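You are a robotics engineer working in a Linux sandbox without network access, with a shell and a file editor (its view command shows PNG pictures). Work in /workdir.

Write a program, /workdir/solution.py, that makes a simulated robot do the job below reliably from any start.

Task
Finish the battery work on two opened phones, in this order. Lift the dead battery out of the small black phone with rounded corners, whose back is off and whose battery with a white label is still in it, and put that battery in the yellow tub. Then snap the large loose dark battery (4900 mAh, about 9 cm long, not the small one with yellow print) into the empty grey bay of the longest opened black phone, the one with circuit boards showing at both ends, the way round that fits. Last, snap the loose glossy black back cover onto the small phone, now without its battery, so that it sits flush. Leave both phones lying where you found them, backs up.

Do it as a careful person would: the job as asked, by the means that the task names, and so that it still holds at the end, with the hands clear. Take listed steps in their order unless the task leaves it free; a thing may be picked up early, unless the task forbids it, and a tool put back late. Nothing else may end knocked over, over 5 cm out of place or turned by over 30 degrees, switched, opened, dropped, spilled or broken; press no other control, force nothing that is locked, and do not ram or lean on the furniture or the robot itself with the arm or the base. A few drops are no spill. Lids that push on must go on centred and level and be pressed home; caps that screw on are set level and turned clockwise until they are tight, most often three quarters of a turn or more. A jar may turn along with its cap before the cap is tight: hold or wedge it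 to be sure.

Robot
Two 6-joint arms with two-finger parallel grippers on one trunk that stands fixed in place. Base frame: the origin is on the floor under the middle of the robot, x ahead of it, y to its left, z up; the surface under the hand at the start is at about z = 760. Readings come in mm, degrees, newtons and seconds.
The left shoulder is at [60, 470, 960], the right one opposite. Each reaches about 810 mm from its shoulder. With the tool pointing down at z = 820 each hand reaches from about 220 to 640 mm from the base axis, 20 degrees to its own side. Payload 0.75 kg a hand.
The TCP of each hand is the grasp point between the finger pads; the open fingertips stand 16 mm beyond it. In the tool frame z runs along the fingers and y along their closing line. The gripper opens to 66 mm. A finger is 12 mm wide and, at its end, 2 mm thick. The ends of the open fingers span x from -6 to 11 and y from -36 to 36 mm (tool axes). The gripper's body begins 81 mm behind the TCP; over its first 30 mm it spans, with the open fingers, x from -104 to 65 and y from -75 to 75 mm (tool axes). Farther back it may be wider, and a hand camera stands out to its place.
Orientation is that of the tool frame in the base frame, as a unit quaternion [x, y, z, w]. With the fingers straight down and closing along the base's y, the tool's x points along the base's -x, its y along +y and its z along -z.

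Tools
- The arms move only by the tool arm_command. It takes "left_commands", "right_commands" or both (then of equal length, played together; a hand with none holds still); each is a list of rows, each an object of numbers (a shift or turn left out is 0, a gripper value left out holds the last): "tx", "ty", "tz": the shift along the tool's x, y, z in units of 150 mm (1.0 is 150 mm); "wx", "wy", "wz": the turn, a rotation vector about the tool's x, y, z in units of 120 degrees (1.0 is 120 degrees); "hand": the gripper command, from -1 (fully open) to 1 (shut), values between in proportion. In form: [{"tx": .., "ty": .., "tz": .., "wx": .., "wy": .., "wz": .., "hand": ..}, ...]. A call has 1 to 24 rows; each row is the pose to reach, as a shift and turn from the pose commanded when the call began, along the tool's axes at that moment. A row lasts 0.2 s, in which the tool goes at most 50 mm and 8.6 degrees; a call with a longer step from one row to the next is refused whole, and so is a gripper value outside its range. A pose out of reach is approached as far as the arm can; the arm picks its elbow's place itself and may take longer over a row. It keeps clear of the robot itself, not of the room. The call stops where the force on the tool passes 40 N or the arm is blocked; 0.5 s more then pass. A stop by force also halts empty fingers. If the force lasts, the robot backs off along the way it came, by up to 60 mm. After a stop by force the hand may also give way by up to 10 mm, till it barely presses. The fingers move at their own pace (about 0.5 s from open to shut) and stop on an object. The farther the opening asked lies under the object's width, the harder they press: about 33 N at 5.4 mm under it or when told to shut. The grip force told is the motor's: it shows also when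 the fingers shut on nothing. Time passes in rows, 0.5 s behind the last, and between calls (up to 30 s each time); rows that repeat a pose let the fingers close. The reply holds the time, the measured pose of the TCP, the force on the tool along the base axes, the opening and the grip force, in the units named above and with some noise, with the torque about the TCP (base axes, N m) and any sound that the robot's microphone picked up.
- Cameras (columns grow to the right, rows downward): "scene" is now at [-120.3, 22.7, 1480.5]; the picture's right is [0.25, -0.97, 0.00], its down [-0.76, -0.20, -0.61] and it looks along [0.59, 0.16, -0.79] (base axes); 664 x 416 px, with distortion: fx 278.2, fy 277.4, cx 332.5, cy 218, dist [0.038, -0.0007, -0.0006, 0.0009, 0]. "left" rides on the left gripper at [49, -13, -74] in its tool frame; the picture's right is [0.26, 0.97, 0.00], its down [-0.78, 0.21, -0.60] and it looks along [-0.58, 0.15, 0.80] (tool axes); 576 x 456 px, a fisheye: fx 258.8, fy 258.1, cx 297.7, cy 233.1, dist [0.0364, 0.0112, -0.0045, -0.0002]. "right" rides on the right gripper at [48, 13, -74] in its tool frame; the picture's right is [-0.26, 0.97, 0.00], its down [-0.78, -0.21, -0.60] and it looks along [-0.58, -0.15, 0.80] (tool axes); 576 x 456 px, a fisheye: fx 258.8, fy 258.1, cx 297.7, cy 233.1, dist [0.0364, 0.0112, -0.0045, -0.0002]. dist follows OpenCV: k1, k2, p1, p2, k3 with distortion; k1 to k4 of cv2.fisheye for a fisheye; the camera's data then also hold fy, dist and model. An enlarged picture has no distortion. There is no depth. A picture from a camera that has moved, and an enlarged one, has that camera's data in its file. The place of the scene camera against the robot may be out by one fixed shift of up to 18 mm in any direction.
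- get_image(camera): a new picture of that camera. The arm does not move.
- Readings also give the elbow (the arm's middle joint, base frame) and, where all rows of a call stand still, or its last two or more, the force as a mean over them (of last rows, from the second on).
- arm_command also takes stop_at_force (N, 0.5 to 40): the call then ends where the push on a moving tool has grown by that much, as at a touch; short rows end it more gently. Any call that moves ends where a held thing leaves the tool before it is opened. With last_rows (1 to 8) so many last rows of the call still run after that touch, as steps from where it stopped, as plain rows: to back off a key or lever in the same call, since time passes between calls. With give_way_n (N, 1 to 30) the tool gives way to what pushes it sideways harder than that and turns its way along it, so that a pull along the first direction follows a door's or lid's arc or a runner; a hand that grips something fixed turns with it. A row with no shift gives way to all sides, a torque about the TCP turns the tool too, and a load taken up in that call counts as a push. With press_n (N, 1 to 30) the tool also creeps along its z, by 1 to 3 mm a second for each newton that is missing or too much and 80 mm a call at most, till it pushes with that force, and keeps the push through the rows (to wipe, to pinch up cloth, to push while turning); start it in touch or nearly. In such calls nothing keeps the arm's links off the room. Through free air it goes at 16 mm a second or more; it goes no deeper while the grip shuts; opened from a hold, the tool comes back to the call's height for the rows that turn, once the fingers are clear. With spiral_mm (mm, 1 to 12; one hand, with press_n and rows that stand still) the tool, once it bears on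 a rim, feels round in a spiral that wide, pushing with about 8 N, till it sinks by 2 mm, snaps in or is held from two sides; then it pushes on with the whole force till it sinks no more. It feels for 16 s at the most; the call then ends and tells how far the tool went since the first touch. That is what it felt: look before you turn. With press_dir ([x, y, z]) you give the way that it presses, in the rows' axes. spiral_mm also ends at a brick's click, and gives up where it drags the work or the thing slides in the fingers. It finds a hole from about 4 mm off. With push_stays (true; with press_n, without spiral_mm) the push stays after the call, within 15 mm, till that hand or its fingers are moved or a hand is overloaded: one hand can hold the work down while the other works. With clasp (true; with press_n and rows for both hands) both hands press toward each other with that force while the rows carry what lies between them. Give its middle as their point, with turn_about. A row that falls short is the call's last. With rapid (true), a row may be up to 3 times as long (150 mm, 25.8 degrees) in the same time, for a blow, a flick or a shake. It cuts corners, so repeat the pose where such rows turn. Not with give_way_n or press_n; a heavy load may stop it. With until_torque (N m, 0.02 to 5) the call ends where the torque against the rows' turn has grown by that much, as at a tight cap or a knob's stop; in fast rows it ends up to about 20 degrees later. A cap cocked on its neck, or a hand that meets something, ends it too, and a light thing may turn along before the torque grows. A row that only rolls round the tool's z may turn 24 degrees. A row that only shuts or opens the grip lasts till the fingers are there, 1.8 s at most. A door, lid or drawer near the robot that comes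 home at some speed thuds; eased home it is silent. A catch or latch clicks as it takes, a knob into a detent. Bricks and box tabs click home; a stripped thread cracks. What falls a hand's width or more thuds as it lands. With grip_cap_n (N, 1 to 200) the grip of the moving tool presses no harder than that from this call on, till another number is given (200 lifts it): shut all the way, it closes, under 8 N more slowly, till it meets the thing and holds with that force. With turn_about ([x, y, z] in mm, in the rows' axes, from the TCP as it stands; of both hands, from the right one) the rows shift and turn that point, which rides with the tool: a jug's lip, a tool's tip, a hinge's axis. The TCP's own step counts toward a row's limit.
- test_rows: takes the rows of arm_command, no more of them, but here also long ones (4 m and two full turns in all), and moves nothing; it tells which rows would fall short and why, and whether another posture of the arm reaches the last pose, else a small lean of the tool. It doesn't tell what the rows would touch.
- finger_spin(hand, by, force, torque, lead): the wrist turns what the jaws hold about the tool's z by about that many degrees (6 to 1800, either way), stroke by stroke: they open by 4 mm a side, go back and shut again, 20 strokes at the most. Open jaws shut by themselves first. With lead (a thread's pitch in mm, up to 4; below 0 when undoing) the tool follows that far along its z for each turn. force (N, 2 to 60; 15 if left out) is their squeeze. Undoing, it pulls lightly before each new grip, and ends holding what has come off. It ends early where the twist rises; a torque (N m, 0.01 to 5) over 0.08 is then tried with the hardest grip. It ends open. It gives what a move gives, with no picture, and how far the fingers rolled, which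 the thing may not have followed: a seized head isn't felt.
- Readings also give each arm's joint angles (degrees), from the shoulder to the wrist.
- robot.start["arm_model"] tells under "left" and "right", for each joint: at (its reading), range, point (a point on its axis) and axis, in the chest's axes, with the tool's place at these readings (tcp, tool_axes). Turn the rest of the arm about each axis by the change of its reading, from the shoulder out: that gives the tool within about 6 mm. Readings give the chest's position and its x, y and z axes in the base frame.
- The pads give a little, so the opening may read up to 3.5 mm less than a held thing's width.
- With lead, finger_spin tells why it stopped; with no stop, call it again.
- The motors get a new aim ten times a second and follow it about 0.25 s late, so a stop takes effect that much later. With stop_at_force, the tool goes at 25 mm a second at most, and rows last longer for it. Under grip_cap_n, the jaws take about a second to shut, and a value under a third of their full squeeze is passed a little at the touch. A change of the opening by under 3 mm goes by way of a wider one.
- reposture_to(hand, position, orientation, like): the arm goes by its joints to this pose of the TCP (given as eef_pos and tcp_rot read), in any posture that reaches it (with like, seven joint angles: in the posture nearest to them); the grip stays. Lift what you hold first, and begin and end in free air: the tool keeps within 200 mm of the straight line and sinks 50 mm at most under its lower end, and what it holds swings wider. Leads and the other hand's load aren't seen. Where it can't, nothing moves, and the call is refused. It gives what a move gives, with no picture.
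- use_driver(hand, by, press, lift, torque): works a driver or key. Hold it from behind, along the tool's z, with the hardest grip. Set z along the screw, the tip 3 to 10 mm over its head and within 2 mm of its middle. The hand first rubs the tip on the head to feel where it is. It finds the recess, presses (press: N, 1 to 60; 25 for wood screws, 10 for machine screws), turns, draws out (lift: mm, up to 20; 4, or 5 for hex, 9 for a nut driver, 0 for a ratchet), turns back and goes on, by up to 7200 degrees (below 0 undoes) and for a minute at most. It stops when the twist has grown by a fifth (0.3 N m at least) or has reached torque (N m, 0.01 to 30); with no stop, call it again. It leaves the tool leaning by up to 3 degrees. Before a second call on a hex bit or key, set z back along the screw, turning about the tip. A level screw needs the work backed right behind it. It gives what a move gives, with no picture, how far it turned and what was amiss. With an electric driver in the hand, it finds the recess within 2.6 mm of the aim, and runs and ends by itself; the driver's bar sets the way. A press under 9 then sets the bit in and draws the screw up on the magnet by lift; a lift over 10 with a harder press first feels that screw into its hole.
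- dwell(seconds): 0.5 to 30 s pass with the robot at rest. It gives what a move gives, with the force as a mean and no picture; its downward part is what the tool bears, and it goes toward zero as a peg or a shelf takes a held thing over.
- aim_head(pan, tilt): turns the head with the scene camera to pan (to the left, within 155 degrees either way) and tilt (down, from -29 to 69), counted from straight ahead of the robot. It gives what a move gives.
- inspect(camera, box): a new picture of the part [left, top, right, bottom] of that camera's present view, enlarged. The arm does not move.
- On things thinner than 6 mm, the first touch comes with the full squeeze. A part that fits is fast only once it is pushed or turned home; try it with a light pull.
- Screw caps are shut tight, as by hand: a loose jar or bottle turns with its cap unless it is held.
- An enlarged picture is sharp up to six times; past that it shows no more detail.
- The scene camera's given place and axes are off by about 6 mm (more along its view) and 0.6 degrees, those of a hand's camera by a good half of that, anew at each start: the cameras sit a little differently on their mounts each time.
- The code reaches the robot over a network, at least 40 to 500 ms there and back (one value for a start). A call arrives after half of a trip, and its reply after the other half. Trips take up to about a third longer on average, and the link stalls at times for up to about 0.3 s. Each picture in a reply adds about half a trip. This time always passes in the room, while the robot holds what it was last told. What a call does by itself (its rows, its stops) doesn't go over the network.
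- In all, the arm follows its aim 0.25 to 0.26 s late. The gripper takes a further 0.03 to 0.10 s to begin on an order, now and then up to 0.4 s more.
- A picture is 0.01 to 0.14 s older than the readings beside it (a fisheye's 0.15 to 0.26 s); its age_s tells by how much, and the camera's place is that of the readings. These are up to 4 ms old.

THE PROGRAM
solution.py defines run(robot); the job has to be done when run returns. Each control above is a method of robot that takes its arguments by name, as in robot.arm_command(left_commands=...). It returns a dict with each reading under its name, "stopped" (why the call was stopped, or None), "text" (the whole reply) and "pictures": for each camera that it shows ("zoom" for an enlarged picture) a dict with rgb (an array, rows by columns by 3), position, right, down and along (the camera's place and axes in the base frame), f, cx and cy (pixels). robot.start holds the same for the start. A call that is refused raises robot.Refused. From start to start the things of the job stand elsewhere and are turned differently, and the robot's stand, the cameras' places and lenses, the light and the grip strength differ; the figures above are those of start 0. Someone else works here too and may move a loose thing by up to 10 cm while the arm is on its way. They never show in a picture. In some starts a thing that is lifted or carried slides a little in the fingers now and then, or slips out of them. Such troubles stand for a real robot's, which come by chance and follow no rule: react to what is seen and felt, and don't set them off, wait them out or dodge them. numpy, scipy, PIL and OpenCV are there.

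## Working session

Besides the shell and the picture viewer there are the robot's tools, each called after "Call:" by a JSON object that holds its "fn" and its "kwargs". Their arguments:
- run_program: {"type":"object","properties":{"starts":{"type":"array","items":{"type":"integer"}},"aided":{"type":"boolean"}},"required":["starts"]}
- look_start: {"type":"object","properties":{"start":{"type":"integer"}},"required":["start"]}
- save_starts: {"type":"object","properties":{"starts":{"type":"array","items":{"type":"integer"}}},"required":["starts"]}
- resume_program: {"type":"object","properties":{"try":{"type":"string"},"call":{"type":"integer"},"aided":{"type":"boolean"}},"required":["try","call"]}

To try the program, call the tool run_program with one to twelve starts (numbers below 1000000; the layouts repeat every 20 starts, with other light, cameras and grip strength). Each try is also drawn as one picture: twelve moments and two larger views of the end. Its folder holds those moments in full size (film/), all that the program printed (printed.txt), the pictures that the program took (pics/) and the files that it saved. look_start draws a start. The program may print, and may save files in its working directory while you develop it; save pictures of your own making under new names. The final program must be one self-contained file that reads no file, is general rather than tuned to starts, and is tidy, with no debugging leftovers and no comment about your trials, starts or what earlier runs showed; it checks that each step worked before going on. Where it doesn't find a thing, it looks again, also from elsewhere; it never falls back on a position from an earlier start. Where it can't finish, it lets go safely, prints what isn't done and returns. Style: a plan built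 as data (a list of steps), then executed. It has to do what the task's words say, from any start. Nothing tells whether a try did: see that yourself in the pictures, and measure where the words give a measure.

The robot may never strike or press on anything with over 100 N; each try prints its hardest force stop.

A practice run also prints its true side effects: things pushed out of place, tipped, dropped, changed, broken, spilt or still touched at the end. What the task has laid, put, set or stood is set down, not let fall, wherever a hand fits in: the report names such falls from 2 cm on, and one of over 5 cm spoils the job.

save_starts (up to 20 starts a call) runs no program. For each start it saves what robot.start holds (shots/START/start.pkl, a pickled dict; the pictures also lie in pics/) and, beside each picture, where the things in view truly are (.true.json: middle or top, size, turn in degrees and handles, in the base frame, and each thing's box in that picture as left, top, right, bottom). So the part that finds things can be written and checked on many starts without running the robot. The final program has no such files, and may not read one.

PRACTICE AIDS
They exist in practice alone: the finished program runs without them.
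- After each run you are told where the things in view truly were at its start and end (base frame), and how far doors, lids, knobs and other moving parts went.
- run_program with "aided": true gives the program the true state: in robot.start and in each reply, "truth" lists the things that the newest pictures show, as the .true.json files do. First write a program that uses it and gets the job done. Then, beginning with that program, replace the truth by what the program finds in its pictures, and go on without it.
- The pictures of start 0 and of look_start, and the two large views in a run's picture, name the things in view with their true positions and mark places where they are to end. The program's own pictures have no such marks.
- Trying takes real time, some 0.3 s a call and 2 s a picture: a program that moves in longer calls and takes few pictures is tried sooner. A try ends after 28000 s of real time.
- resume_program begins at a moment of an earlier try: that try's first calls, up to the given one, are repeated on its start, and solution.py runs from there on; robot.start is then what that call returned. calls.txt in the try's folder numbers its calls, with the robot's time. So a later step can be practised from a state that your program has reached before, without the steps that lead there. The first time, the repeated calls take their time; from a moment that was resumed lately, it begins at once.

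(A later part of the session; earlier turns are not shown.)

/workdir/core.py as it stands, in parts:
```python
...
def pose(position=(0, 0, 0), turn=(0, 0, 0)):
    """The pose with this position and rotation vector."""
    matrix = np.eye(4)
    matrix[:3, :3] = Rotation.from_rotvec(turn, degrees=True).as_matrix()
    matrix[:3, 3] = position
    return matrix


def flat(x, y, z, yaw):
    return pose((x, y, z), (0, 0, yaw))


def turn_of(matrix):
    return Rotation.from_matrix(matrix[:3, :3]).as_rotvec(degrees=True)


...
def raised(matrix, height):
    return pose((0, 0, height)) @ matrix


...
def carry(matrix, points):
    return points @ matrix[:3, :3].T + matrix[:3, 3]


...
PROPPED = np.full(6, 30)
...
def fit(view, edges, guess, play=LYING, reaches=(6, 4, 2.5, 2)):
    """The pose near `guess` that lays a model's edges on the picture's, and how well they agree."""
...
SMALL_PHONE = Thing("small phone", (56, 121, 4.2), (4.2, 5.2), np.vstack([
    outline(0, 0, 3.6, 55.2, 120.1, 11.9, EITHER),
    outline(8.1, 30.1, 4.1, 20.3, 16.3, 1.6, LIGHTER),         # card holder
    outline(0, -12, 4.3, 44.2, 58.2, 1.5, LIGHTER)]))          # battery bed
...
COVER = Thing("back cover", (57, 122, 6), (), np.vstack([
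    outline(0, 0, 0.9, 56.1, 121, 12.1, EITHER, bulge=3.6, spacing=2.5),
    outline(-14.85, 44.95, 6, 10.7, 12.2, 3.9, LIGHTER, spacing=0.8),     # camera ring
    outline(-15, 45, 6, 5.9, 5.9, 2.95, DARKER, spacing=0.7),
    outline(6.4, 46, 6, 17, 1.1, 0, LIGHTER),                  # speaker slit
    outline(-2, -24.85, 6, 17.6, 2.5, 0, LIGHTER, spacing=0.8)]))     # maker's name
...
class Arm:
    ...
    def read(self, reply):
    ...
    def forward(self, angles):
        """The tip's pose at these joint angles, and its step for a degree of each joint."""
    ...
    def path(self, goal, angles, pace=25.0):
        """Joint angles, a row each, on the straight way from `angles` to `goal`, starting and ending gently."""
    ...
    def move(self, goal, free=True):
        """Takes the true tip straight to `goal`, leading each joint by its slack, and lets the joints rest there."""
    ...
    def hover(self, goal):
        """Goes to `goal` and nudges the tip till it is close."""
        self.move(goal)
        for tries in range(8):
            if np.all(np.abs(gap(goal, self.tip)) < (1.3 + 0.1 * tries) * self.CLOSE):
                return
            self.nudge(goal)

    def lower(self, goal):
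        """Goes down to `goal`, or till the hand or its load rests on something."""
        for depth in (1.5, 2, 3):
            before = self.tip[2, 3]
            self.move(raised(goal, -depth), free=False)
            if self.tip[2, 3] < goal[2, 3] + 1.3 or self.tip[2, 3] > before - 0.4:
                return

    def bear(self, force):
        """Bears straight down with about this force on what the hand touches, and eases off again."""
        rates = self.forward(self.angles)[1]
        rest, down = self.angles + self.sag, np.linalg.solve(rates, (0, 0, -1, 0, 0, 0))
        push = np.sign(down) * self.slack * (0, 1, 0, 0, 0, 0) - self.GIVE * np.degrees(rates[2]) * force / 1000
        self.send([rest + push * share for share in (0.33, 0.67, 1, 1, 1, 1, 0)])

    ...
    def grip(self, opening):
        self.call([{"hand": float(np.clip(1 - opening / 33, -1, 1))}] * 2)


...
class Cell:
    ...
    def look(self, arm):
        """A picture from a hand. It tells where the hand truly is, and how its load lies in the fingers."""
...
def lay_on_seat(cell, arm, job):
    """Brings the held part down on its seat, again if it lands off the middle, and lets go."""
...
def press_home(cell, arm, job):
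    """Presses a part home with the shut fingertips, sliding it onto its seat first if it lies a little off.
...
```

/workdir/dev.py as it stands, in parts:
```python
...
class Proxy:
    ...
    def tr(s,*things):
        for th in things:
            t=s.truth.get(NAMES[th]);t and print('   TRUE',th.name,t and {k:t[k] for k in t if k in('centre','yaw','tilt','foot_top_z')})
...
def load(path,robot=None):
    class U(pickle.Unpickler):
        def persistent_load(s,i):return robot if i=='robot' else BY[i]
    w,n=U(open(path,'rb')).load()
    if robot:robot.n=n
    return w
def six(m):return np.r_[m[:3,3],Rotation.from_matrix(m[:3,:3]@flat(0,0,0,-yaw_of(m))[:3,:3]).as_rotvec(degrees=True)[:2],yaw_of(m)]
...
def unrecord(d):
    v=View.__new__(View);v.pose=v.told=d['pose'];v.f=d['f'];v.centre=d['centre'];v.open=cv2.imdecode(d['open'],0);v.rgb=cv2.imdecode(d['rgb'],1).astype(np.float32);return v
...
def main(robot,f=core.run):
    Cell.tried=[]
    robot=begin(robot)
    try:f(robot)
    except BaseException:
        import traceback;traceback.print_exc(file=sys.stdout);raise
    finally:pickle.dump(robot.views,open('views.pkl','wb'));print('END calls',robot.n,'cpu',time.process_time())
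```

```bash
cd /workdir && for s in 4 0; do echo == $s; tac runs/036_start$s/out.txt | sed '/>> lay_on_seat/q' | tac | cut -c1-190 | tail -n 38; done
```

```text
== 4
  101 t151.5 move left [413.3 137.8 783.    0.1  -0.1  -2.9] miss [ 0.4  1.1 -0.8 -0.1  0.1  0.2] F [2.4, -1.7, -1.0] w 55.9 
     hold back cover [ -0.53   0.22  -2.96  -0.13  -0.01 -89.53] score 0.81
  102 look left tip [412.9 138.7 782.2  -0.2  -0.1  -2.8] derr [-0.9 -0.3  0.1 -0.2 -0.1 -0.1] area 7891 cpu 0.1 
     locate H small phone NOT FOUND [412.7 138.1 760.    0.    0.  -92.7] d [-0. -0.  0. -0.] scores [0.0] seen 0.00 cpu 0.1
  103 t153.8 move left [413.3 137.9 773.2   0.1   0.   -3.2] miss [-0.6 -0.3 -0.7  0.   0.1 -0.1] F [-0.4, -0.8, -1.1] w 55.9 
  104 t155.7 move left [413.3 137.9 765.7   0.1   0.   -3.2] miss [ 0.5 -0.4  3.2 -0.2 -0.2  0.1] F [-8.6, 7.5, 1.1] w 55.9 {'free': False}
  105 t157.4 move left [413.3 137.9 765.2   0.1   0.   -3.2] miss [ 1.5 -0.9  3.8 -0.3 -0.4  0.1] F [-2.4, 2.8, 0.2] w 55.9 {'free': False}
     hold back cover [ -0.52   0.22  -3.05  -0.15  -0.1  -89.51] score 0.86
  106 look left tip [414.6 136.6 768.7  -0.3  -0.4  -3.2] derr [-0.2 -0.3 -0.2 -0.1  0.  -0.1] area 7615 cpu 0.1 
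     locate H small phone NOT FOUND [412.7 138.1 760.    0.    0.  -92.7] d [-0. -0.  0. -0.] scores [0.0] seen 0.00 cpu 0.1
  107 t159.5 move left [412.8 138.2 773.2   0.2   0.1  -3.2] miss [-0.2 -0.4 -0.9 -0.1  0.  -0.1] F [8.3, -7.2, 0.0] w 55.9 
  108 t161.3 move left [412.8 138.2 765.7   0.2   0.1  -3.2] miss [-0.1  0.2  2.7  0.  -0.1 -0.2] F [-7.0, 5.5, 0.7] w 55.9 {'free': False}
     hold back cover [ -0.53   0.22  -3.03  -0.19  -0.09 -89.51] score 0.86
  109 look left tip [413.4 138.7 768.7   0.1   0.   -3.2] derr [ 0.6  0.2  0.2 -0.1  0.   0.1] area 7879 cpu 0.1 
     locate H small phone NOT FOUND [412.7 138.1 760.    0.    0.  -92.7] d [-0. -0.  0. -0.] scores [0.0] seen 0.00 cpu 0.1
  release at [-0.8   0.09  1.44  0.03 -0.06 -0.05]
  110 grip left 62.9 62.9
  111 t165.4 move left [414.3 137.6 791.   -0.2  -0.1  -3.2] miss [ 0.2 -0.4 -2.3  0.   0.1 -0.1] F [1.9, -2.2, -3.6] w 62.9 
   TRUE back cover {'centre': [411.0, 154.0, 768.0], 'yaw': -93.0, 'tilt': 0, 'foot_top_z': [765.0, 771.0]}
   TRUE small phone {'centre': [411.0, 154.0, 762.0], 'yaw': -92.0, 'tilt': 0, 'foot_top_z': [760.0, 764.0]}
  112 look left tip [414.3 137.3 788.6  -0.1  -0.   -3.3] derr [-0.2  0.1 -0.   0.1 -0.1  0. ] area 12168 cpu 0.1 
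     locate H back cover ok [413.1 139.  765.2   0.   -0.  -92.6] d [0.3 0.9 1.  0.1] scores [0.88] seen 1.00 cpu 0.2
  113 grip left 0 0.0
  114 t169.0 move left [413.1 139.  779.2  -0.1  -0.   -3.3] miss [-0.1  0.6  0.8  0.   0.1 -0.2] F [-7.5, 5.2, -1.7] w 0.0 
   SOUND 115 heard: snap 'snap'
  115 t171.0 move left [413.1 139.  769.7  -0.1  -0.   -3.3] miss [-0.   0.2  2.5 -0.   0.  -0.1] F [-5.7, 5.3, -0.4] w 0.0 {'free': False}
  116 bear 6 [413.14 139.26 771.92  -0.27  -0.    -3.4 ] F [4.1, -2.5, -1.7]
  117 t175.2 move left [413.1 139.  797.2  -0.1  -0.   -3.3] miss [-0.1 -0.1  0.5  0.  -0.1 -0.1] F [3.3, -2.2, -1.7] w 0.0 
  118 grip left 66 65.9
  119 look left tip [413.2 139.1 797.8  -0.1  -0.1  -3.2] derr [ 0.2  0.2 -0.   0.   0.   0.1] area 15682 cpu 0.1 
     locate H small phone NOT FOUND [ 529.3  192.1  760.    -0.     0.  -176.2] d [116.6  54.    0.  -83.5] scores [0.0, 0.43, 0.43] seen 0.74 cpu 1.0
     locate H back cover ok [413.1 138.8 765.2   0.   -0.  -92.5] d [ 0.1 -0.2 -0.   0.1] scores [0.88] seen 1.00 cpu 0.2
   TRUE back cover {'centre': [411.0, 154.0, 768.0], 'yaw': -93.0, 'tilt': 0, 'foot_top_z': [765.0, 771.0]}
   TRUE small phone {'centre': [411.0, 154.0, 762.0], 'yaw': -92.0, 'tilt': 0, 'foot_top_z': [760.0, 764.0]}
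  120 t180.4 move left [413.2 139.1 855.   -0.1  -0.1  -3.2] miss [ 0.5 -0.7 -1.6 -0.1  0.  -0.1] F [8.2, -7.0, -1.3] w 65.9 
  121 t184.4 move left [ 330.  390. 1040.    0.  -21.    0.] miss [-2.2 -0.2  6.7 -0.8 -1.1 -0.2] F [-2.5, 0.6, 1.3] w 65.9 
Done: snap the back cover onto the small phone
END calls 121 cpu 22.332383128
== 0
     hold back cover [  0.63   0.14   0.23   0.06  -0.13 -90.2 ] score 0.78
  102 look left tip [480.1 208.1 786.4   1.4   0.8   1.4] derr [-0.2  4.6  0.1  1.5 -0.   1.1] area 5403 cpu 0.2 
     locate H small phone ok [458.4 160.4 760.   -0.    0.  -89.8] d [ 0.1 -0.3  0.   0.1] scores [0.95] seen 0.39 cpu 0.1
  103 t187.5 move left [457.8 160.3 780.   -0.1   0.1   0.4] miss [ 1.4 -1.1  0.3 -0.  -0.1 -0. ] F [-4.0, 3.4, -1.2] w 55.8 
     hold back cover [  0.43   0.07   0.54   0.04   0.05 -90.08] score 0.80
  104 look left tip [458.7 158.  779.6  -0.4  -0.4   0.3] derr [-0.4 -1.1 -0.7 -0.3 -0.4 -0.1] area 6788 cpu 0.2 
     locate H small phone NOT FOUND [458.4 160.4 760.    0.    0.  -89.8] d [ 0.  0. -0.  0.] scores [0.0] seen 0.00 cpu 0.1
  105 t190.2 move left [458.  160.4 769.7  -0.   -0.1   0.3] miss [-0.  -0.5 -2.4  0.2  0.1  0.1] F [-8.2, 4.6, -3.5] w 55.8 
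    106 nudge miss [ 0.8  0.2 -1.3  0.3  0.1 -0.2] F [-6.0, 4.2, -1.9]
    107 nudge miss [ 1.4 -0.7  1.5  0.3  0.2  0.1] F [2.5, -1.1, -0.1]
    108 nudge miss [ 0.  -0.6 -0.6  0.3  0.7  0.1] F [3.7, -4.2, -0.8]
   SOUND 109 heard: snap 'snap'
  109 t196.8 move left [458.  160.4 762.2  -0.   -0.1   0.3] miss [ 0.9 -0.2  1.5 -0.1 -0.2  0.1] F [-2.3, 1.8, 1.4] w 55.8 {'free': False}
     hold back cover [  0.37   0.09   0.45   0.01   0.26 -90.13] score 0.78
  110 look left tip [458.7 160.1 764.   -0.3  -0.2   0.2] derr [-0.2 -0.1  0.3 -0.1  0.  -0.2] area 6646 cpu 0.1 
     locate H small phone NOT FOUND [458.4 160.4 760.    0.    0.  -89.8] d [ 0.  0. -0.  0.] scores [0.0] seen 0.00 cpu 0.1
  release at [ 0.26  0.61  0.25 -0.05 -0.24 -0.14]
  111 grip left 62.8 62.8
  112 t200.8 move left [458.9 159.9 786.2  -0.3  -0.2   0.2] miss [ 0.  -0.3 -2.2 -0.   0.1  0. ] F [14.3, -10.6, -3.3] w 62.8 
   TRUE back cover {'centre': [459.0, 150.0, 767.0], 'yaw': -91.0, 'tilt': 0, 'foot_top_z': [764.0, 770.0]}
   TRUE small phone {'centre': [459.0, 150.0, 762.0], 'yaw': -90.0, 'tilt': 0, 'foot_top_z': [760.0, 764.0]}
  113 look left tip [459.  159.8 783.9  -0.2  -0.1   0.4] derr [ 0.   0.2 -0.1  0.1 -0.   0.2] area 10870 cpu 0.1 
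     locate H back cover ok [459.4 160.1 764.2  -0.   -0.  -89.8] d [ 1.  -0.4 -0.   0. ] scores [0.87] seen 1.00 cpu 0.2
  114 grip left 0 0.0
  115 t205.0 move left [459.4 160.1 778.2  -0.2  -0.1   0.4] miss [ 1.6  0.1  1.3 -0.2 -0.2  0.2] F [1.7, -0.2, -1.0] w 0.0 
  116 t207.2 move left [459.4 160.1 768.7  -0.2  -0.1   0.4] miss [ 0.1  0.2  2.8 -0.1 -0.1 -0. ] F [-1.1, 1.1, -0.5] w 0.0 {'free': False}
  117 bear 6 [459.72 159.83 770.18  -0.46  -0.28   0.27] F [-0.6, -0.7, -1.7]
  118 t211.7 move left [459.4 160.1 796.2  -0.2  -0.1   0.4] miss [-0.1  0.9 -0.8  0.   0.1 -0.2] F [7.1, -5.6, -1.3] w 0.0 
  119 grip left 66 65.9
  120 look left tip [460.1 161.1 795.9  -0.1  -0.1   0.3] derr [ 0.4 -0.  -0.1  0.   0.   0.1] area 15371 cpu 0.1 
     locate H small phone NOT FOUND [568.9 245.3 760.    0.   -0.    5.8] d [110.4  84.8  -0.   95.6] scores [0.0, 0.58, 0.58] seen 0.54 cpu 0.9
     locate H back cover ok [459.4 160.2 764.2  -0.   -0.  -89.8] d [-0.   0.1 -0.   0. ] scores [0.88] seen 1.00 cpu 0.2
   TRUE back cover {'centre': [459.0, 150.0, 767.0], 'yaw': -91.0, 'tilt': 0, 'foot_top_z': [764.0, 770.0]}
   TRUE small phone {'centre': [459.0, 150.0, 762.0], 'yaw': -90.0, 'tilt': 0, 'foot_top_z': [760.0, 764.0]}
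  121 t217.4 move left [460.1 161.1 855.   -0.1  -0.1   0.3] miss [ 0.5 -0.4 -0.2 -0.  -0.1  0.2] F [-0.1, 0.3, -3.6] w 65.9 
  122 t221.5 move left [ 330.  390. 1040.    0.  -21.    0.] miss [-0.7  1.7  7.1 -0.9 -0.9 -0.2] F [0.8, 1.5, 4.0] w 65.9 
Done: snap the back cover onto the small phone
END calls 122 cpu 25.122303987
```

```bash
cd /workdir && for s in 0 1 2 3 4 5; do grep "TRUE large" runs/036_start$s/out.txt | tail -1;  grep "TRUE small" runs/036_start$s/out.txt | tail -1; done; cat runs/036_start4/printed.txt | tail; python3 - <<'E'
import json,glob
print(json.dumps(json.load(open(glob.glob('shots/0/pics/*scene.true.json')[0])))[:3500])
E
```

```text
   TRUE large battery {'centre': [458.0, -179.0, 765.0], 'yaw': -157.0, 'tilt': 0, 'foot_top_z': [763.0, 767.0]}
   TRUE small phone {'centre': [459.0, 150.0, 762.0], 'yaw': -90.0, 'tilt': 0, 'foot_top_z': [760.0, 764.0]}
   TRUE large battery {'centre': [399.0, -234.0, 765.0], 'yaw': 114.0, 'tilt': 0, 'foot_top_z': [763.0, 767.0]}
   TRUE small phone {'centre': [412.0, 96.0, 762.0], 'yaw': -91.0, 'tilt': 0, 'foot_top_z': [760.0, 764.0]}
   TRUE large battery {'centre': [382.0, -175.0, 765.0], 'yaw': 36.0, 'tilt': 0, 'foot_top_z': [763.0, 767.0]}
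   TRUE small phone {'centre': [412.0, 148.0, 762.0], 'yaw': -90.0, 'tilt': 0, 'foot_top_z': [760.0, 764.0]}
   TRUE large battery {'centre': [411.0, -180.0, 765.0], 'yaw': 168.0, 'tilt': 0, 'foot_top_z': [763.0, 767.0]}
   TRUE small phone {'centre': [459.0, 149.0, 762.0], 'yaw': -90.0, 'tilt': 0, 'foot_top_z': [760.0, 764.0]}
   TRUE large battery {'centre': [381.0, -225.0, 765.0], 'yaw': -52.0, 'tilt': 0, 'foot_top_z': [763.0, 767.0]}
   TRUE small phone {'centre': [411.0, 154.0, 762.0], 'yaw': -92.0, 'tilt': 0, 'foot_top_z': [760.0, 764.0]}
   TRUE large battery {'centre': [409.0, -339.0, 765.0], 'yaw': 95.0, 'tilt': 0, 'foot_top_z': [763.0, 767.0]}
   TRUE small phone {'centre': [427.0, 59.0, 762.0], 'yaw': 5.0, 'tilt': 0, 'foot_top_z': [760.0, 764.0]}
{"time_s": 0.0, "things": [{"name": "black smartphone", "centre": [460.0, 150.0, 762.0], "size": [56.0, 121.0, 4.0], "yaw": -90.0, "tilt": 0, "foot_top_z": [760.0, 764.0], "box": [323, 193, 347, 222]}, {"name": "old phone battery", "centre": [448.0, 150.0, 766.0], "size": [42.0, 55.0, 4.0], "yaw": -90.0, "tilt": 0, "foot_top_z": [764.0, 768.0], "box": [326, 201, 342, 216]}, {"name": "yellow dead cell tub", "centre": [420.0, 10.0, 790.0], "size": [120.0, 90.0, 60.0], "yaw": -90.0, "tilt": 0, "foot_top_z": [760.0, 820.0], "box": [355, 199, 399, 239]}, {"name": "opened smartphone", "centre": [461.0, -190.0, 764.0], "size": [74.0, 163.0, 8.0], "yaw": -157.0, "tilt": 0, "foot_top_z": [760.0, 768.0], "box": [413, 215, 472, 240]}, {"name": "large phone battery", "centre": [310.0, -150.0, 762.0], "size": [62.0, 88.0, 5.0], "yaw": 0.0, "tilt": 0, "foot_top_z": [760.0, 764.0], "box": [409, 253, 443, 280]}, {"name": "black back cover", "centre": [320.0, 170.0, 763.0], "size": [57.0, 122.0, 6.0], "yaw": 0.0, "tilt": 0, "foot_top_z":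 [760.0, 766.0], "box": [296, 229, 338, 252]}, {"name": "white phone frame", "centre": [627.0, -219.0, 764.0], "size": [69.0, 138.0, 8.0], "yaw": -63.0, "tilt": 0, "foot_top_z": [760.0, 768.0], "box": [434, 177, 470, 208]}, {"name": "steel screw tray", "centre": [575.0, 220.0, 766.0], "size": [75.0, 55.0, 12.0], "yaw": -86.0, "tilt": 0, "foot_top_z": [760.0, 772.0], "box": [313, 171, 335, 186]}, {"name": "white tablet", "centre": [689.0, -24.0, 773.0], "size": [109.0, 197.0, 10.0], "yaw": -95.0, "tilt": 0, "foot_top_z": [768.0, 778.0], "box": [376, 149, 415, 189]}, {"name": "black tablet", "centre": [702.0, -34.0, 764.0], "size": [118.0, 219.0, 8.0], "yaw": -93.0, "tilt": 0, "foot_top_z": [760.0, 768.0], "box": [378, 147, 419, 192]}]}
```

```bash
cd /workdir && ls runs/036_start4/*.pkl runs/036_start3/*.pkl runs/036_start1/*.pkl; for s in 1 2 3; do echo == $s; grep -n -B6 -A12 "SOUND" runs/036_start$s/out.txt | tail -n 19 | cut -c1-170; done
```

```text
runs/036_start1/cp123.pkl
runs/036_start1/cp141.pkl
runs/036_start1/cp177.pkl
runs/036_start1/cp190.pkl
runs/036_start1/cp207.pkl
runs/036_start1/cp220.pkl
runs/036_start1/cp237.pkl
runs/036_start1/cp250.pkl
runs/036_start1/cp263.pkl
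runs/036_start1/cp42.pkl
runs/036_start1/cp59.pkl
runs/036_start1/cp64.pkl
runs/036_start1/cp7.pkl
runs/036_start1/cp82.pkl
runs/036_start1/cp99.pkl
runs/036_start1/views.pkl
runs/036_start3/cp128.pkl
runs/036_start3/cp146.pkl
runs/036_start3/cp40.pkl
runs/036_start3/cp58.pkl
runs/036_start3/cp64.pkl
runs/036_start3/cp7.pkl
runs/036_start3/cp83.pkl
runs/036_start3/cp99.pkl
runs/036_start3/views.pkl
runs/036_start4/cp37.pkl
runs/036_start4/cp57.pkl
runs/036_start4/cp7.pkl
runs/036_start4/cp79.pkl
runs/036_start4/cp97.pkl
runs/036_start4/views.pkl
== 1
269-   TRUE back cover {'centre': [412.0, 96.0, 768.0], 'yaw': -90.0, 'tilt': 0, 'foot_top_z': [765.0, 771.0]}
270-   TRUE small phone {'centre': [412.0, 96.0, 762.0], 'yaw': -91.0, 'tilt': 0, 'foot_top_z': [760.0, 764.0]}
271-  168 look left tip [406.5 101.2 788.9  -0.7  -0.6   0.1] derr [-0.3 -0.1 -0.1 -0.2  0.1 -0.3] area 11973 cpu 0.1 
272-     locate H back cover ok [404.7 102.3 765.2   0.   -0.  -89.6] d [ 1.  -0.4  1.   0.6] scores [0.86] seen 1.00 cpu 0.2
273-  169 grip left 0 0.0
274-  170 t317.3 move left [404.7 102.3 779.2  -0.7  -0.6   0.1] miss [-0.7  0.4  0.7 -0.1  0.   0. ] F [-3.4, 4.4, -1.6] w 0.0 
275:   SOUND 171 heard: snap 'snap'
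276-  171 t319.5 move left [404.7 102.3 769.7  -0.7  -0.6   0.1] miss [ 0.5 -1.1  2.5 -0.4 -0.1 -0.1] F [-1.6, -0.1, -0.1] w 0.0 {'free': False}
277-  172 bear 6 [404.91 101.53 771.8   -0.98  -0.76   0.03] F [8.4, -10.3, 0.2]
278-  173 t324.3 move left [404.7 102.3 797.2  -0.7  -0.6   0.1] miss [ 0.3 -0.8 -1.1 -0.1  0.1 -0.1] F [5.6, -7.2, -1.0] w 0.0 
279-  174 grip left 66 66.1
280-  175 look left tip [405.1 101.8 796.4  -0.7  -0.6  -0. ] derr [ 0.2  0.3  0.3  0.1  0.  -0.1] area 14658 cpu 0.1 
281-     locate H small phone ok [511.8 194.8 760.   -0.   -0.    3.9] d [108.1  92.1   0.   94.1] scores [0.05, 0.67, 0.67] seen 0.48 cpu 0.8
282-     locate H back cover NOT FOUND [409.8 103.4 760.    0.    0.  -89.8] d [ 5.1  1.2 -5.2 -0.2] scores [0.57, 0.57, 0.57] seen 1.00 cpu 0.8
283-   TRUE back cover {'centre': [412.0, 96.0, 768.0], 'yaw': -90.0, 'tilt': 0, 'foot_top_z': [765.0, 771.0]}
284-   TRUE small phone {'centre': [412.0, 96.0, 762.0], 'yaw': -91.0, 'tilt': 0, 'foot_top_z': [760.0, 764.0]}
285-Trouble: the back cover does not show where it was
286-  176 t330.9 move left [405.1 101.8 855.   -0.7  -0.6  -0. ] miss [-0.5  0.  -0.2  0.2  0.1  0.1] F [3.5, -4.3, -1.7] w 66.1 
287-  177 t335.6 move left [ 330.  390. 1040.    0.  -21.    0.] miss [-1.3 -0.4  7.  -1.  -1.   0.2] F [-2.2, 1.6, 2.2] w 66.1 
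== 2
163-  103 t161.2 move left [410.3 159.4 780.2   0.   -0.1   0.1] miss [-1.   0.1 -1.6  0.1  0.1 -0. ] F [5.3, -4.2, -0.1] w 56.0 
164-     hold back cover [ -1.35   0.16  -0.18   0.02  -0.04 -89.66] score 0.85
165-  104 look left tip [409.8 160.  778.6  -0.   -0.1  -0.1] derr [ 0.5  0.6  0.  -0.2 -0.1 -0.2] area 7012 cpu 0.2 
166-     locate H small phone NOT FOUND [408.9 159.5 760.    0.    0.  -89.6] d [-0. -0.  0.  0.] scores [0.0] seen 0.00 cpu 0.1
167-  105 t163.6 move left [410.2 159.3 770.4  -0.    0.    0.1] miss [-0.4 -0.6 -0.3 -0.2  0.  -0. ] F [0.9, -2.2, -0.9] w 56.0 
168-  106 t165.6 move left [410.2 159.3 762.9  -0.    0.    0.1] miss [ 1.3 -0.7  3.1 -0.2 -0.3 -0.1] F [1.0, -2.5, 1.2] w 56.0 {'free': False}
169:   SOUND 107 heard: snap 'snap'
170-  107 t167.5 move left [410.2 159.3 762.4  -0.    0.    0.1] miss [ 1.1 -0.7  2.4 -0.4 -0.4  0.1] F [-1.9, 0.3, 1.2] w 56.0 {'free': False}
171-     hold back cover [ -1.42   0.2   -0.21  -0.01   0.42 -89.72] score 0.84
172-  108 look left tip [411.4 158.4 764.7  -0.4  -0.4   0.2] derr [ 0.  -0.2 -0.   0.  -0.   0.1] area 6685 cpu 0.1 
173-     locate H small phone NOT FOUND [408.9 159.5 760.    0.    0.  -89.6] d [-0. -0.  0.  0.] scores [0.0] seen 0.00 cpu 0.1
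174-  release at [ 0.86  1.09  0.28 -0.02 -0.4   0.12]
175-  109 grip left 63.0 63.2
176-  110 t171.0 move left [411.7 158.8 786.7  -0.3  -0.5   0.1] miss [-0.8  1.  -3.7  0.2  0.1  0. ] F [-5.3, 3.6, -3.8] w 63.2 
177-   TRUE back cover {'centre': [412.0, 149.0, 767.0], 'yaw': -90.0, 'tilt': 0, 'foot_top_z': [764.0, 770.0]}
178-   TRUE small phone {'centre': [412.0, 149.0, 762.0], 'yaw': -90.0, 'tilt': 0, 'foot_top_z': [760.0, 764.0]}
179-  111 look left tip [411.1 159.6 782.9  -0.2  -0.4   0.1] derr [ 0.1 -0.1 -0.2 -0.1  0.  -0. ] area 9876 cpu 0.1 
180-     locate H back cover ok [410.2 158.7 764.2  -0.   -0.  -89.4] d [ 1.3 -0.8  0.   0.2] scores [0.87] seen 1.00 cpu 0.2
181-  112 grip left 0 0.0
== 3
261-   TRUE back cover {'centre': [459.0, 149.0, 768.0], 'yaw': -91.0, 'tilt': 0, 'foot_top_z': [765.0, 771.0]}
262-   TRUE small phone {'centre': [459.0, 149.0, 762.0], 'yaw': -90.0, 'tilt': 0, 'foot_top_z': [760.0, 764.0]}
263-  163 look left tip [453.4 140.1 787.3  -0.2   0.2   0.5] derr [ 0.2  0.4 -0.1  0.1  0.   0.1] area 10438 cpu 0.1 
264-     locate H back cover ok [454.6 140.1 765.2   0.   -0.  -89.6] d [ 0.3 -0.3  1.   0.2] scores [0.88] seen 1.00 cpu 0.1
265-  164 grip left 0 0.0
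266-  165 t248.8 move left [454.6 140.1 779.2  -0.2   0.2   0.5] miss [-0.7 -0.1 -0.4  0.2  0.2  0. ] F [-6.2, 4.9, -3.0] w 0.0 
267:   SOUND 166 heard: snap 'snap'
268-  166 t250.6 move left [454.6 140.1 769.7  -0.2   0.2   0.5] miss [-0.3  0.2  2.  -0.  -0.  -0. ] F [-11.0, 9.4, -1.4] w 0.0 {'free': False}
269-  167 bear 6 [454.6  140.24 771.52  -0.28   0.13   0.48] F [-2.5, 2.9, -0.4]
270-  168 t254.7 move left [454.6 140.1 797.2  -0.2   0.2   0.5] miss [-0.6  0.3 -0.2 -0.   0.1  0.1] F [-9.9, 7.1, -3.5] w 0.0 
271-  169 grip left 66 65.6
272-  170 look left tip [453.5 140.2 797.9  -0.2   0.6   0.5] derr [-0.4 -0.5  0.1 -0.1  0.1 -0.1] area 14822 cpu 0.1 
273-     locate H back cover ok [454.6 140.3 765.2   0.   -0.  -89.5] d [-0.1  0.1  0.   0.1] scores [0.9] seen 1.00 cpu 0.1
274-   TRUE back cover {'centre': [459.0, 149.0, 768.0], 'yaw': -91.0, 'tilt': 0, 'foot_top_z': [765.0, 771.0]}
275-   TRUE small phone {'centre': [459.0, 149.0, 762.0], 'yaw': -90.0, 'tilt': 0, 'foot_top_z': [760.0, 764.0]}
276-  171 t258.7 move left [453.5 140.2 855.   -0.2   0.6   0.5] miss [ 1.1 -0.4 -1.5  0.1 -0.1 -0. ] F [13.8, -10.7, 0.3] w 65.6 
277-  172 t262.9 move left [ 330.  390. 1040.    0.  -21.    0.] miss [ 1.2  0.3  9.2 -0.9 -1.1 -0.3] F [2.2, 0.5, 4.2] w 65.6 
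278-Done: snap the back cover onto the small phone
279-END calls 172 cpu 31.967922621
```

```bash
cd /workdir && cat > solution.py <<'E'
import sys; sys.path.insert(0,'/workdir')
from dev import *
import core
def go(robot):
    cell,arm,job=load('/workdir/runs/036_start4/cp97.pkl',robot)
    core.lay_on_seat(cell,arm,job)
    def meas():
        v=cell.look(arm); at,sc=fit(v,COVER.edges,cell.places[COVER],PROPPED,(4,3,2,2)); print('FREE',six(at),sc); robot.tr(COVER,SMALL_PHONE)
    meas()
    print(core.press_home(cell,arm,job))
    meas()
    for y,f in ((0,14),(0,24),(45,14),(-45,14)):
        top=pose(carry(cell.places[COVER], np.array([0, y, 6.])), turn_of(arm.tip))
        arm.grip(0); arm.move(raised(top,8)); arm.lower(top); arm.bear(f); arm.move(raised(top,26)); arm.grip(66)
        arm.move(pose(carry(cell.places[COVER], np.array([0, 0, 32.])), turn_of(arm.tip)))
        meas()
    g=pose(carry(cell.places[COVER], np.array([0, 0, 2.])), turn_of(arm.tip))
    arm.hover(raised(g,8)); arm.hover(g); cell.look(arm); arm.grip(0); arm.move(raised(g,15)); cell.look(arm); robot.tr(COVER,SMALL_PHONE)
    robot.get_image(camera='scene'); robot.tr(COVER,SMALL_PHONE)
    arm.move(raised(g,4)); arm.lower(g); arm.grip(66); arm.move(raised(g,30)); meas()
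def run(robot): main(robot,go)
E
```

```text
(no output)
```

Call:
{"fn": "resume_program", "kwargs": {"try": "036_start4", "call": 97, "aided": true}}

```text
start 4: the program crashed; ended at 247 s after 66 calls; force stops 0; side effects: none; picture: runs/037_start4/film.png
truly, at the start (base frame, mm): black smartphone middle [410.0, 150.0, 762.0], turned -90.0 degrees; old phone battery middle [398.0, 150.0, 766.0], turned -90.0 degrees; yellow dead cell tub middle [370.0, 10.0, 790.0], turned -90.0 degrees; opened smartphone middle [392.0, -221.0, 764.0], turned -51.0 degrees; large phone battery middle [260.0, -150.0, 762.0], turned 0.0 degrees; black back cover middle [270.0, 170.0, 763.0], turned 0.0 degrees; steel screw tray middle [525.0, 220.0, 766.0], turned -86.0 degrees; red socket switch middle [550.0, 403.0, 798.0], turned to -12.0 degrees (shut -12.0, open 12.0); white phone frame middle [577.0, -220.0, 764.0], turned -63.0 degrees; white tablet middle [639.0, -25.0, 773.0], turned -95.0 degrees; black tablet middle [652.0, -35.0, 764.0], turned -93.0 degrees; main circuit board middle [590.0, -369.0, 761.0], turned -91.0 degrees
truly, at the end (base frame, mm): black smartphone middle [411.0, 154.0, 762.0], turned -94.0 degrees; old phone battery middle [373.0, 11.0, 764.0], turned -90.0 degrees; yellow dead cell tub middle [370.0, 12.0, 790.0], turned -90.0 degrees; opened smartphone middle [391.0, -220.0, 764.0], turned -52.0 degrees; black back cover middle [411.0, 154.0, 767.0], turned -94.0 degrees; steel screw tray middle [525.0, 220.0, 766.0], turned -86.0 degrees; red socket switch middle [550.0, 403.0, 798.0], turned to -12.0 degrees (shut -12.0, open 12.0); white tablet middle [639.0, -25.0, 773.0], turned -95.0 degrees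; black tablet middle [652.0, -35.0, 764.0], turned -93.0 degrees; large phone battery middle [381.0, -225.0, 765.0], turned -52.0 degrees; purple wire middle [774.0, 156.0, 762.0]; stripped donor phone middle [750.0, 300.0, 763.0], turned -15.0 degrees; main circuit board middle [590.0, -369.0, 761.0], turned -91.0 degrees; white phone frame middle [577.0, -220.0, 764.0], turned -63.0 degrees; toothbrush middle [630.0, -400.0, 768.0], turned 86.0 degrees; charging port board middle [659.0, -417.0, 761.0], turned -112.0 degrees
truly, parts that move: red socket switch turns from -12 (shut) to 12 (open) degrees: -12 at the start, -12 to -12 on the way, -12 at the end
Traceback (most recent call last):
  File "solution.py", line 21, in run
    def run(robot): main(robot,go)
                    ~~~~^^^^^^^^^^
  File "/workdir/dev.py", line 124, in main
    try:f(robot)
        ~^^^^^^^
  File "solution.py", line 18, in go
    arm.hover(raised(g,8)); arm.hover(g); cell.look(arm); arm.grip(0); arm.move(raised(g,15)); cell.look(arm); robot.tr(COVER,SMALL_PHONE)
                                                                       ~~~~~~~~^^^^^^^^^^^^^^
  File "/workdir/dev.py", line 52, in <lambda>
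    setattr(cls,name,lambda *a,**k:f(old,*a,**k))
                                   ~^^^^^^^^^^^^
  File "/workdir/dev.py", line 57, in _
    old(s,goal,*a,**k);print(f'  {s.robot.n} t{s.robot.t} move',s.side,six(goal).round(1),'miss',gap(s.tip,goal).round(1),'F',F(s),'w',s.opening,k or '')
    ~~~^^^^^^^^^^^^^^^
  File "/workdir/core.py", line 609, in move
    self.send([*aims, aims[-1], aims[-1], aims[-1], path[-1] + self.sag])
    ~~~~~~~~~^^^^^^^^^^^^^^^^^^^^^^^^^^^^^^^^^^^^^^^^^^^^^^^^^^^^^^^^^^^^
  File "/workdir/core.py", line 601, in send
    self.call([dict(zip(("tx", "ty", "tz", "wx", "wy", "wz"), row)) for row in numbers])
    ~~~~~~~~~^^^^^^^^^^^^^^^^^^^^^^^^^^^^^^^^^^^^^^^^^^^^^^^^^^^^^^^^^^^^^^^^^^^^^^^^^^^
  File "/workdir/core.py", line 588, in call
    raise Trouble(reply["stopped"])
core.Trouble: stopped in row 7 (left hand): the held thing left the tool; the commanded pose is now the measured one
```

```bash
cd /workdir && grep -v "move\|nudge\|hold \|look\|grip\|locate H small\|TRUE small" runs/037_start4/out.txt | cut -c1-170 | head -60; tail -30 runs/037_start4/out.txt | head -12 | cut -c1-250
```

```text
>> lay_on_seat call 97
  release at [ 0.42  0.55  1.56  0.48 -0.35 -0.12]
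   TRUE back cover {'centre': [411.0, 153.0, 768.0], 'yaw': -93.0, 'tilt': 0, 'foot_top_z': [765.0, 771.0]}
FREE [413.05 137.8  765.89  -0.55   0.23 -92.73] 0.8874956110011106
   TRUE back cover {'centre': [411.0, 153.0, 768.0], 'yaw': -93.0, 'tilt': 0, 'foot_top_z': [765.0, 771.0]}
     locate H back cover ok [413.4 137.8 765.2  -0.   -0.  -92.6] d [ 0.6 -0.4  1.   0.1] scores [0.87] seen 1.00 cpu 0.2
  118 bear 6 [414.02 136.85 772.15  -0.64  -0.88  -3.23] F [4.1, -2.9, 1.3]
   SOUND 119 heard: snap 'snap'
  119 bear 14 [413.93 137.47 771.05  -0.55  -0.92  -3.18] F [-1.6, 1.3, -0.8]
     locate H back cover ok [413.3 137.8 764.2  -0.   -0.  -92.6] d [-0.1  0.  -1.  -0. ] scores [0.85] seen 1.00 cpu 0.2
True
FREE [413.18 137.84 764.72  -0.6    0.23 -92.68] 0.8802372291893237
   TRUE back cover {'centre': [411.0, 153.0, 767.0], 'yaw': -93.0, 'tilt': 0, 'foot_top_z': [764.0, 770.0]}
  127 bear 14 [413.54 138.44 770.82  -0.23  -0.61  -3.53] F [0.8, -1.6, 0.5]
FREE [413.79 137.33 764.7   -0.57   0.24 -92.71] 0.8951026931335591
   TRUE back cover {'centre': [412.0, 152.0, 767.0], 'yaw': -93.0, 'tilt': 0, 'foot_top_z': [764.0, 770.0]}
  135 bear 24 [413.96 137.49 770.83  -0.45  -0.91  -3.67] F [3.2, -2.9, -0.6]
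FREE [413.77 137.32 764.68  -0.52   0.22 -92.7 ] 0.8950581491392479
   TRUE back cover {'centre': [412.0, 152.0, 767.0], 'yaw': -93.0, 'tilt': 0, 'foot_top_z': [764.0, 770.0]}
  143 bear 14 [458.88 135.18 771.38  -0.66  -0.86  -3.52] F [6.1, -5.7, -0.8]
FREE [414.   137.15 764.7   -0.57   0.26 -92.65] 0.8838537914621759
   TRUE back cover {'centre': [412.0, 152.0, 767.0], 'yaw': -93.0, 'tilt': 0, 'foot_top_z': [764.0, 770.0]}
  151 bear 14 [367.65 140.48 770.65  -0.45  -0.94  -3.35] F [-3.4, 3.0, -2.2]
FREE [413.89 137.21 764.7   -0.59   0.23 -92.82] 0.8801573038856098
   TRUE back cover {'centre': [412.0, 152.0, 767.0], 'yaw': -93.0, 'tilt': 0, 'foot_top_z': [764.0, 770.0]}
Traceback (most recent call last):
  File "/workdir/dev.py", line 124, in main
    try:f(robot)
        ~^^^^^^^
  File "solution.py", line 18, in go
  File "/workdir/dev.py", line 52, in <lambda>
    setattr(cls,name,lambda *a,**k:f(old,*a,**k))
                                   ~^^^^^^^^^^^^
  File "/workdir/dev.py", line 57, in _
    self.send([*aims, aims[-1], aims[-1], aims[-1], path[-1] + self.sag])
    ~~~~~~~~~^^^^^^^^^^^^^^^^^^^^^^^^^^^^^^^^^^^^^^^^^^^^^^^^^^^^^^^^^^^^
  File "/workdir/core.py", line 601, in send
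    self.call([dict(zip(("tx", "ty", "tz", "wx", "wy", "wz"), row)) for row in numbers])
    ~~~~~~~~~^^^^^^^^^^^^^^^^^^^^^^^^^^^^^^^^^^^^^^^^^^^^^^^^^^^^^^^^^^^^^^^^^^^^^^^^^^^
  File "/workdir/core.py", line 588, in call
    raise Trouble(reply["stopped"])
core.Trouble: stopped in row 7 (left hand): the held thing left the tool; the commanded pose is now the measured one
END calls 163 cpu 4.741898193
    157 nudge miss [-0.7  0.  -0.6  0.1  0.1 -0.1] F [-2.4, 1.9, -1.4]
  158 t240.1 move left [413.3 137.8 766.2  -0.4  -0.7  -3.6] miss [-0.9  0.1  0.1 -0.   0.1 -0.1] F [-6.3, 5.3, -1.1] w 65.9 
    159 nudge miss [-0.7 -0.   0.3 -0.1  0.1 -0.2] F [-0.9, 0.4, -2.0]
    160 nudge miss [-0.5 -0.2  0.5 -0.1  0.  -0.2] F [-2.4, 2.2, 0.3]
  161 look left tip [412.9 137.2 766.5  -0.6  -0.7  -3.9] derr [ 0.1 -0.4 -0.3 -0.1 -0.  -0.1] area 7687 cpu 0.1 
  162 grip left 0 55.9
   STOP 163 stopped in row 7 (left hand): the held thing left the tool; the commanded pose is now the measured one {'left_contact_force': [-6.4, 4.8, -0.9], 'left_gripper_width': 0.0, 'left_finger_force': 22.1, 'right_contact_force': [-0.4, 0.0, -0.2
Traceback (most recent call last):
  File "/workdir/dev.py", line 124, in main
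    try:f(robot)
        ~^^^^^^^
  File "solution.py", line 18, in go
```

```bash
cd /workdir && cat > t5.py <<'E'
from dev import *
import glob
for s in (0,1,2,3,4):
    V=pickle.load(open(f'runs/036_start{s}/views.pkl','rb'))
    for d in V:
        if d['thing']=='back cover' and d['kind']!='hold' and d['n']<178:
            v=unrecord(d); at,sc=fit(v,COVER.edges,d['at'],PROPPED,(8,6,4,3,2,2)); print(s,d['n'],six(d['at']).round(1),'FREE',six(at),round(sc,2), 'cam h %.0f'%(v.pose[2,3]-760))
E
python3 t5.py
cat > solution.py <<'E'
import sys; sys.path.insert(0,'/workdir')
from dev import *
import core
def go(robot):
    cell,arm,job=load('/workdir/runs/036_start4/cp97.pkl',robot)
    arm.read(robot.start); arm.load=None; cell.places[COVER]=flat(413.1,138.8,765.2,-92.5); cell.places[SMALL_PHONE]=flat(412.7,138.1,760,-92.7)
    arm.command=arm.forward(arm.angles+arm.sag)[0]
    robot.last=robot.start
    def meas():
        v=cell.look(arm); at,sc=fit(v,COVER.edges,cell.places[COVER],PROPPED,(4,3,2,2)); print('FREE',six(at),sc); robot.tr(COVER,SMALL_PHONE)
    meas()
    for y,f in ((0,14),(0,24)):
        top=pose(carry(cell.places[COVER], np.array([0, y, 6.])), turn_of(arm.tip))
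        arm.grip(0); arm.move(raised(top,14));arm.hover(raised(top,8)); arm.lower(top); arm.bear(f); arm.move(raised(top,26)); arm.grip(66)
        meas()
def run(robot): main(robot,go)
E
```

```text
0 92 [320.4 179.6 760.    0.   -0.    0.9] FREE [320.42 179.87 758.96   0.96  -0.09   0.98] 0.88 cam h 182
0 94 [320.4 179.6 760.    0.   -0.    1. ] FREE [320.16 179.85 759.16   0.77  -0.44   0.66] 0.86 cam h 110
0 97 [320.3 179.6 760.    0.    0.    0.9] FREE [319.98 179.82 759.44   0.58  -0.65   0.48] 0.82 cam h 84
0 113 [459.4 160.1 764.2  -0.   -0.  -89.8] FREE [459.64 160.29 763.6   -0.63  -0.72 -90.16] 0.91 cam h 108
0 120 [459.4 160.2 764.2  -0.   -0.  -89.8] FREE [459.1  160.16 764.78  -0.86   0.14 -89.94] 0.91 cam h 120
1 133 [262.6 125.4 760.   -0.    0.    0.6] FREE [262.8  125.91 758.48   1.06   0.32   0.87] 0.83 cam h 183
1 135 [262.4 125.4 760.   -0.   -0.    0.3] FREE [262.65 125.28 760.48  -0.6    0.53   0.61] 0.84 cam h 114
1 139 [262.3 125.4 760.   -0.   -0.    0.2] FREE [262.69 125.22 760.52  -0.47   0.06   0.56] 0.79 cam h 90
1 168 [404.7 102.3 765.2   0.   -0.  -89.6] FREE [404.33 102.2  765.99  -0.77   0.15 -89.76] 0.91 cam h 118
1 175 [409.8 103.4 760.    0.    0.  -89.8] FREE [408.04 103.62 759.94  -1.07  -2.9  -90.9 ] 0.67 cam h 125
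2 88 [267.5 178.8 760.   -0.    0.    0.5] FREE [267.63 179.17 758.55   1.17  -0.28   0.56] 0.79 cam h 185
2 90 [267.5 178.8 760.   -0.   -0.    0.4] FREE [267.43 179.02 759.38   0.49   0.2    0.39] 0.89 cam h 115
2 97 [267.5 178.7 760.    0.   -0.    0.4] FREE [267.43 178.87 759.61   0.34   0.06   0.42] 0.79 cam h 90
2 111 [410.2 158.7 764.2  -0.   -0.  -89.4] FREE [410.03 158.67 764.63  -0.75   0.14 -89.49] 0.89 cam h 112
2 119 [413.9 159.5 760.    0.    0.  -89.6] FREE [411.85 159.79 759.84  -1.81  -4.04 -91.18] 0.78 cam h 125
3 138 [315.6 160.  760.   -0.    0.    0.9] FREE [315.73 160.52 758.4    1.08   0.25   1.2 ] 0.86 cam h 186
3 140 [315.7 160.  760.   -0.   -0.    1. ] FREE [315.26 160.48 758.77   0.96  -0.74   0.54] 0.9 cam h 118
3 144 [315.6 160.  760.   -0.    0.    1. ] FREE [315.21 160.45 759.16   0.58  -0.56   0.53] 0.86 cam h 92
3 163 [454.6 140.1 765.2   0.   -0.  -89.6] FREE [454.41 140.07 765.72  -0.75   0.16 -89.67] 0.9 cam h 118
3 170 [454.6 140.3 765.2   0.   -0.  -89.5] FREE [454.3  140.21 765.86  -0.84   0.15 -89.65] 0.91 cam h 129
4 89 [271.8 155.9 760.   -0.    0.   -0.2] FREE [271.94 155.76 761.07  -0.92   0.53   0.04] 0.9 cam h 185
4 91 [271.8 156.1 760.    0.   -0.   -0.3] FREE [271.64 156.25 759.29   0.71  -0.45  -0.48] 0.83 cam h 112
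4 95 [271.7 155.9 760.   -0.   -0.   -0.4] FREE [271.73 156.1  759.61   0.36  -0.25  -0.33] 0.72 cam h 87
4 112 [413.1 139.  765.2   0.   -0.  -92.6] FREE [412.76 138.99 765.88  -0.58   0.21 -92.69] 0.89 cam h 115
4 119 [413.1 138.8 765.2   0.   -0.  -92.5] FREE [412.86 138.83 765.89  -0.54   0.18 -92.6 ] 0.88 cam h 124
```

Call:
{"fn": "resume_program", "kwargs": {"try": "036_start4", "call": 119, "aided": true}}

```text
start 4: the program ran to its end; ended at 204 s after 18 calls; force stops 0; side effects: none; picture: runs/038_start4/film.png
truly, at the start (base frame, mm): black smartphone middle [410.0, 150.0, 762.0], turned -90.0 degrees; old phone battery middle [398.0, 150.0, 766.0], turned -90.0 degrees; yellow dead cell tub middle [370.0, 10.0, 790.0], turned -90.0 degrees; opened smartphone middle [392.0, -221.0, 764.0], turned -51.0 degrees; large phone battery middle [260.0, -150.0, 762.0], turned 0.0 degrees; black back cover middle [270.0, 170.0, 763.0], turned 0.0 degrees; steel screw tray middle [525.0, 220.0, 766.0], turned -86.0 degrees; red socket switch middle [550.0, 403.0, 798.0], turned to -12.0 degrees (shut -12.0, open 12.0); white phone frame middle [577.0, -220.0, 764.0], turned -63.0 degrees; white tablet middle [639.0, -25.0, 773.0], turned -95.0 degrees; black tablet middle [652.0, -35.0, 764.0], turned -93.0 degrees; main circuit board middle [590.0, -369.0, 761.0], turned -91.0 degrees
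truly, at the end (base frame, mm): black smartphone middle [411.0, 154.0, 762.0], turned -93.0 degrees; old phone battery middle [373.0, 11.0, 764.0], turned -90.0 degrees; yellow dead cell tub middle [370.0, 12.0, 790.0], turned -90.0 degrees; opened smartphone middle [391.0, -220.0, 764.0], turned -52.0 degrees; black back cover middle [411.0, 154.0, 768.0], turned -93.0 degrees; steel screw tray middle [525.0, 220.0, 766.0], turned -86.0 degrees; red socket switch middle [550.0, 403.0, 798.0], turned to -12.0 degrees (shut -12.0, open 12.0); white tablet middle [639.0, -25.0, 773.0], turned -95.0 degrees; black tablet middle [652.0, -35.0, 764.0], turned -93.0 degrees; large phone battery middle [381.0, -225.0, 765.0], turned -52.0 degrees; purple wire middle [774.0, 156.0, 762.0]; stripped donor phone middle [750.0, 300.0, 763.0], turned -15.0 degrees; main circuit board middle [590.0, -369.0, 761.0], turned -91.0 degrees; white phone frame middle [577.0, -220.0, 764.0], turned -63.0 degrees; toothbrush middle [630.0, -400.0, 768.0], turned 86.0 degrees; charging port board middle [659.0, -417.0, 761.0], turned -112.0 degrees
truly, parts that move: red socket switch turns from -12 (shut) to 12 (open) degrees: -12 at the start, -12 to -12 on the way, -12 at the end
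```

```bash
cd /workdir && grep -v "nudge\|hold \|look\|grip\|locate H small\|TRUE small" runs/038_start4/out.txt | cut -c1-170 | head -60
```

```text
FREE [412.78 139.46 764.97  -0.34  -0.52 -92.88] 0.879832398092318
   TRUE back cover {'centre': [411.0, 154.0, 768.0], 'yaw': -93.0, 'tilt': 0, 'foot_top_z': [765.0, 771.0]}
  100 t180.3 move left [413.1 138.8 785.2  -0.2  -0.1  -3.3] miss [-0.8  0.8 -0.2 -0.1  0.   0. ] F [-3.5, 2.8, -2.6] w 0.0 
  101 t182.1 move left [413.1 138.8 779.2  -0.2  -0.1  -3.3] miss [-0.   0.3  0.1  0.1 -0.   0. ] F [2.7, -1.8, 0.1] w 0.0 
  102 t183.9 move left [413.1 138.8 769.7  -0.2  -0.1  -3.3] miss [ 0.4 -0.2  2.4 -0.2 -0.2 -0.1] F [-1.9, 2.3, 0.3] w 0.0 {'free': False}
  103 bear 14 [413.55 138.7  772.06  -0.46  -0.35  -3.34] F [7.5, -6.8, 2.5]
  104 t188.1 move left [413.1 138.8 797.2  -0.2  -0.1  -3.3] miss [-0.7  0.4 -0.9 -0.   0.1  0.1] F [2.6, -2.4, -2.4] w 0.0 
FREE [413.01 139.25 765.01  -0.31  -0.48 -92.92] 0.886144500425842
   TRUE back cover {'centre': [411.0, 154.0, 768.0], 'yaw': -93.0, 'tilt': 0, 'foot_top_z': [765.0, 771.0]}
  108 t193.1 move left [413.1 138.8 785.2  -0.2  -0.   -3.1] miss [-0.9  0.8 -0.6  0.1  0.1 -0.1] F [-6.5, 4.9, -2.6] w 0.0 
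  109 t194.8 move left [413.1 138.8 779.2  -0.2  -0.   -3.1] miss [ 1.1 -0.3  0.   0.1  0.   0.2] F [6.1, -5.7, -2.0] w 0.0 
  111 t198.1 move left [413.1 138.8 769.7  -0.2  -0.   -3.1] miss [ 1.  -0.6  2.6 -0.1 -0.1 -0. ] F [7.4, -6.7, 3.2] w 0.0 {'free': False}
  112 bear 24 [413.44 138.64 772.33  -0.22   0.09  -3.26] F [-3.4, 1.7, -1.0]
  113 t202.3 move left [413.1 138.8 797.2  -0.2  -0.   -3.1] miss [ 0.7 -0.5 -0.6 -0.1  0.1 -0.1] F [6.3, -5.8, -3.0] w 0.0 
FREE [413.05 139.34 764.96  -0.37  -0.53 -93.04] 0.8498388752386415
   TRUE back cover {'centre': [411.0, 154.0, 768.0], 'yaw': -93.0, 'tilt': 0, 'foot_top_z': [765.0, 771.0]}
END calls 115 cpu 0.887047966
```

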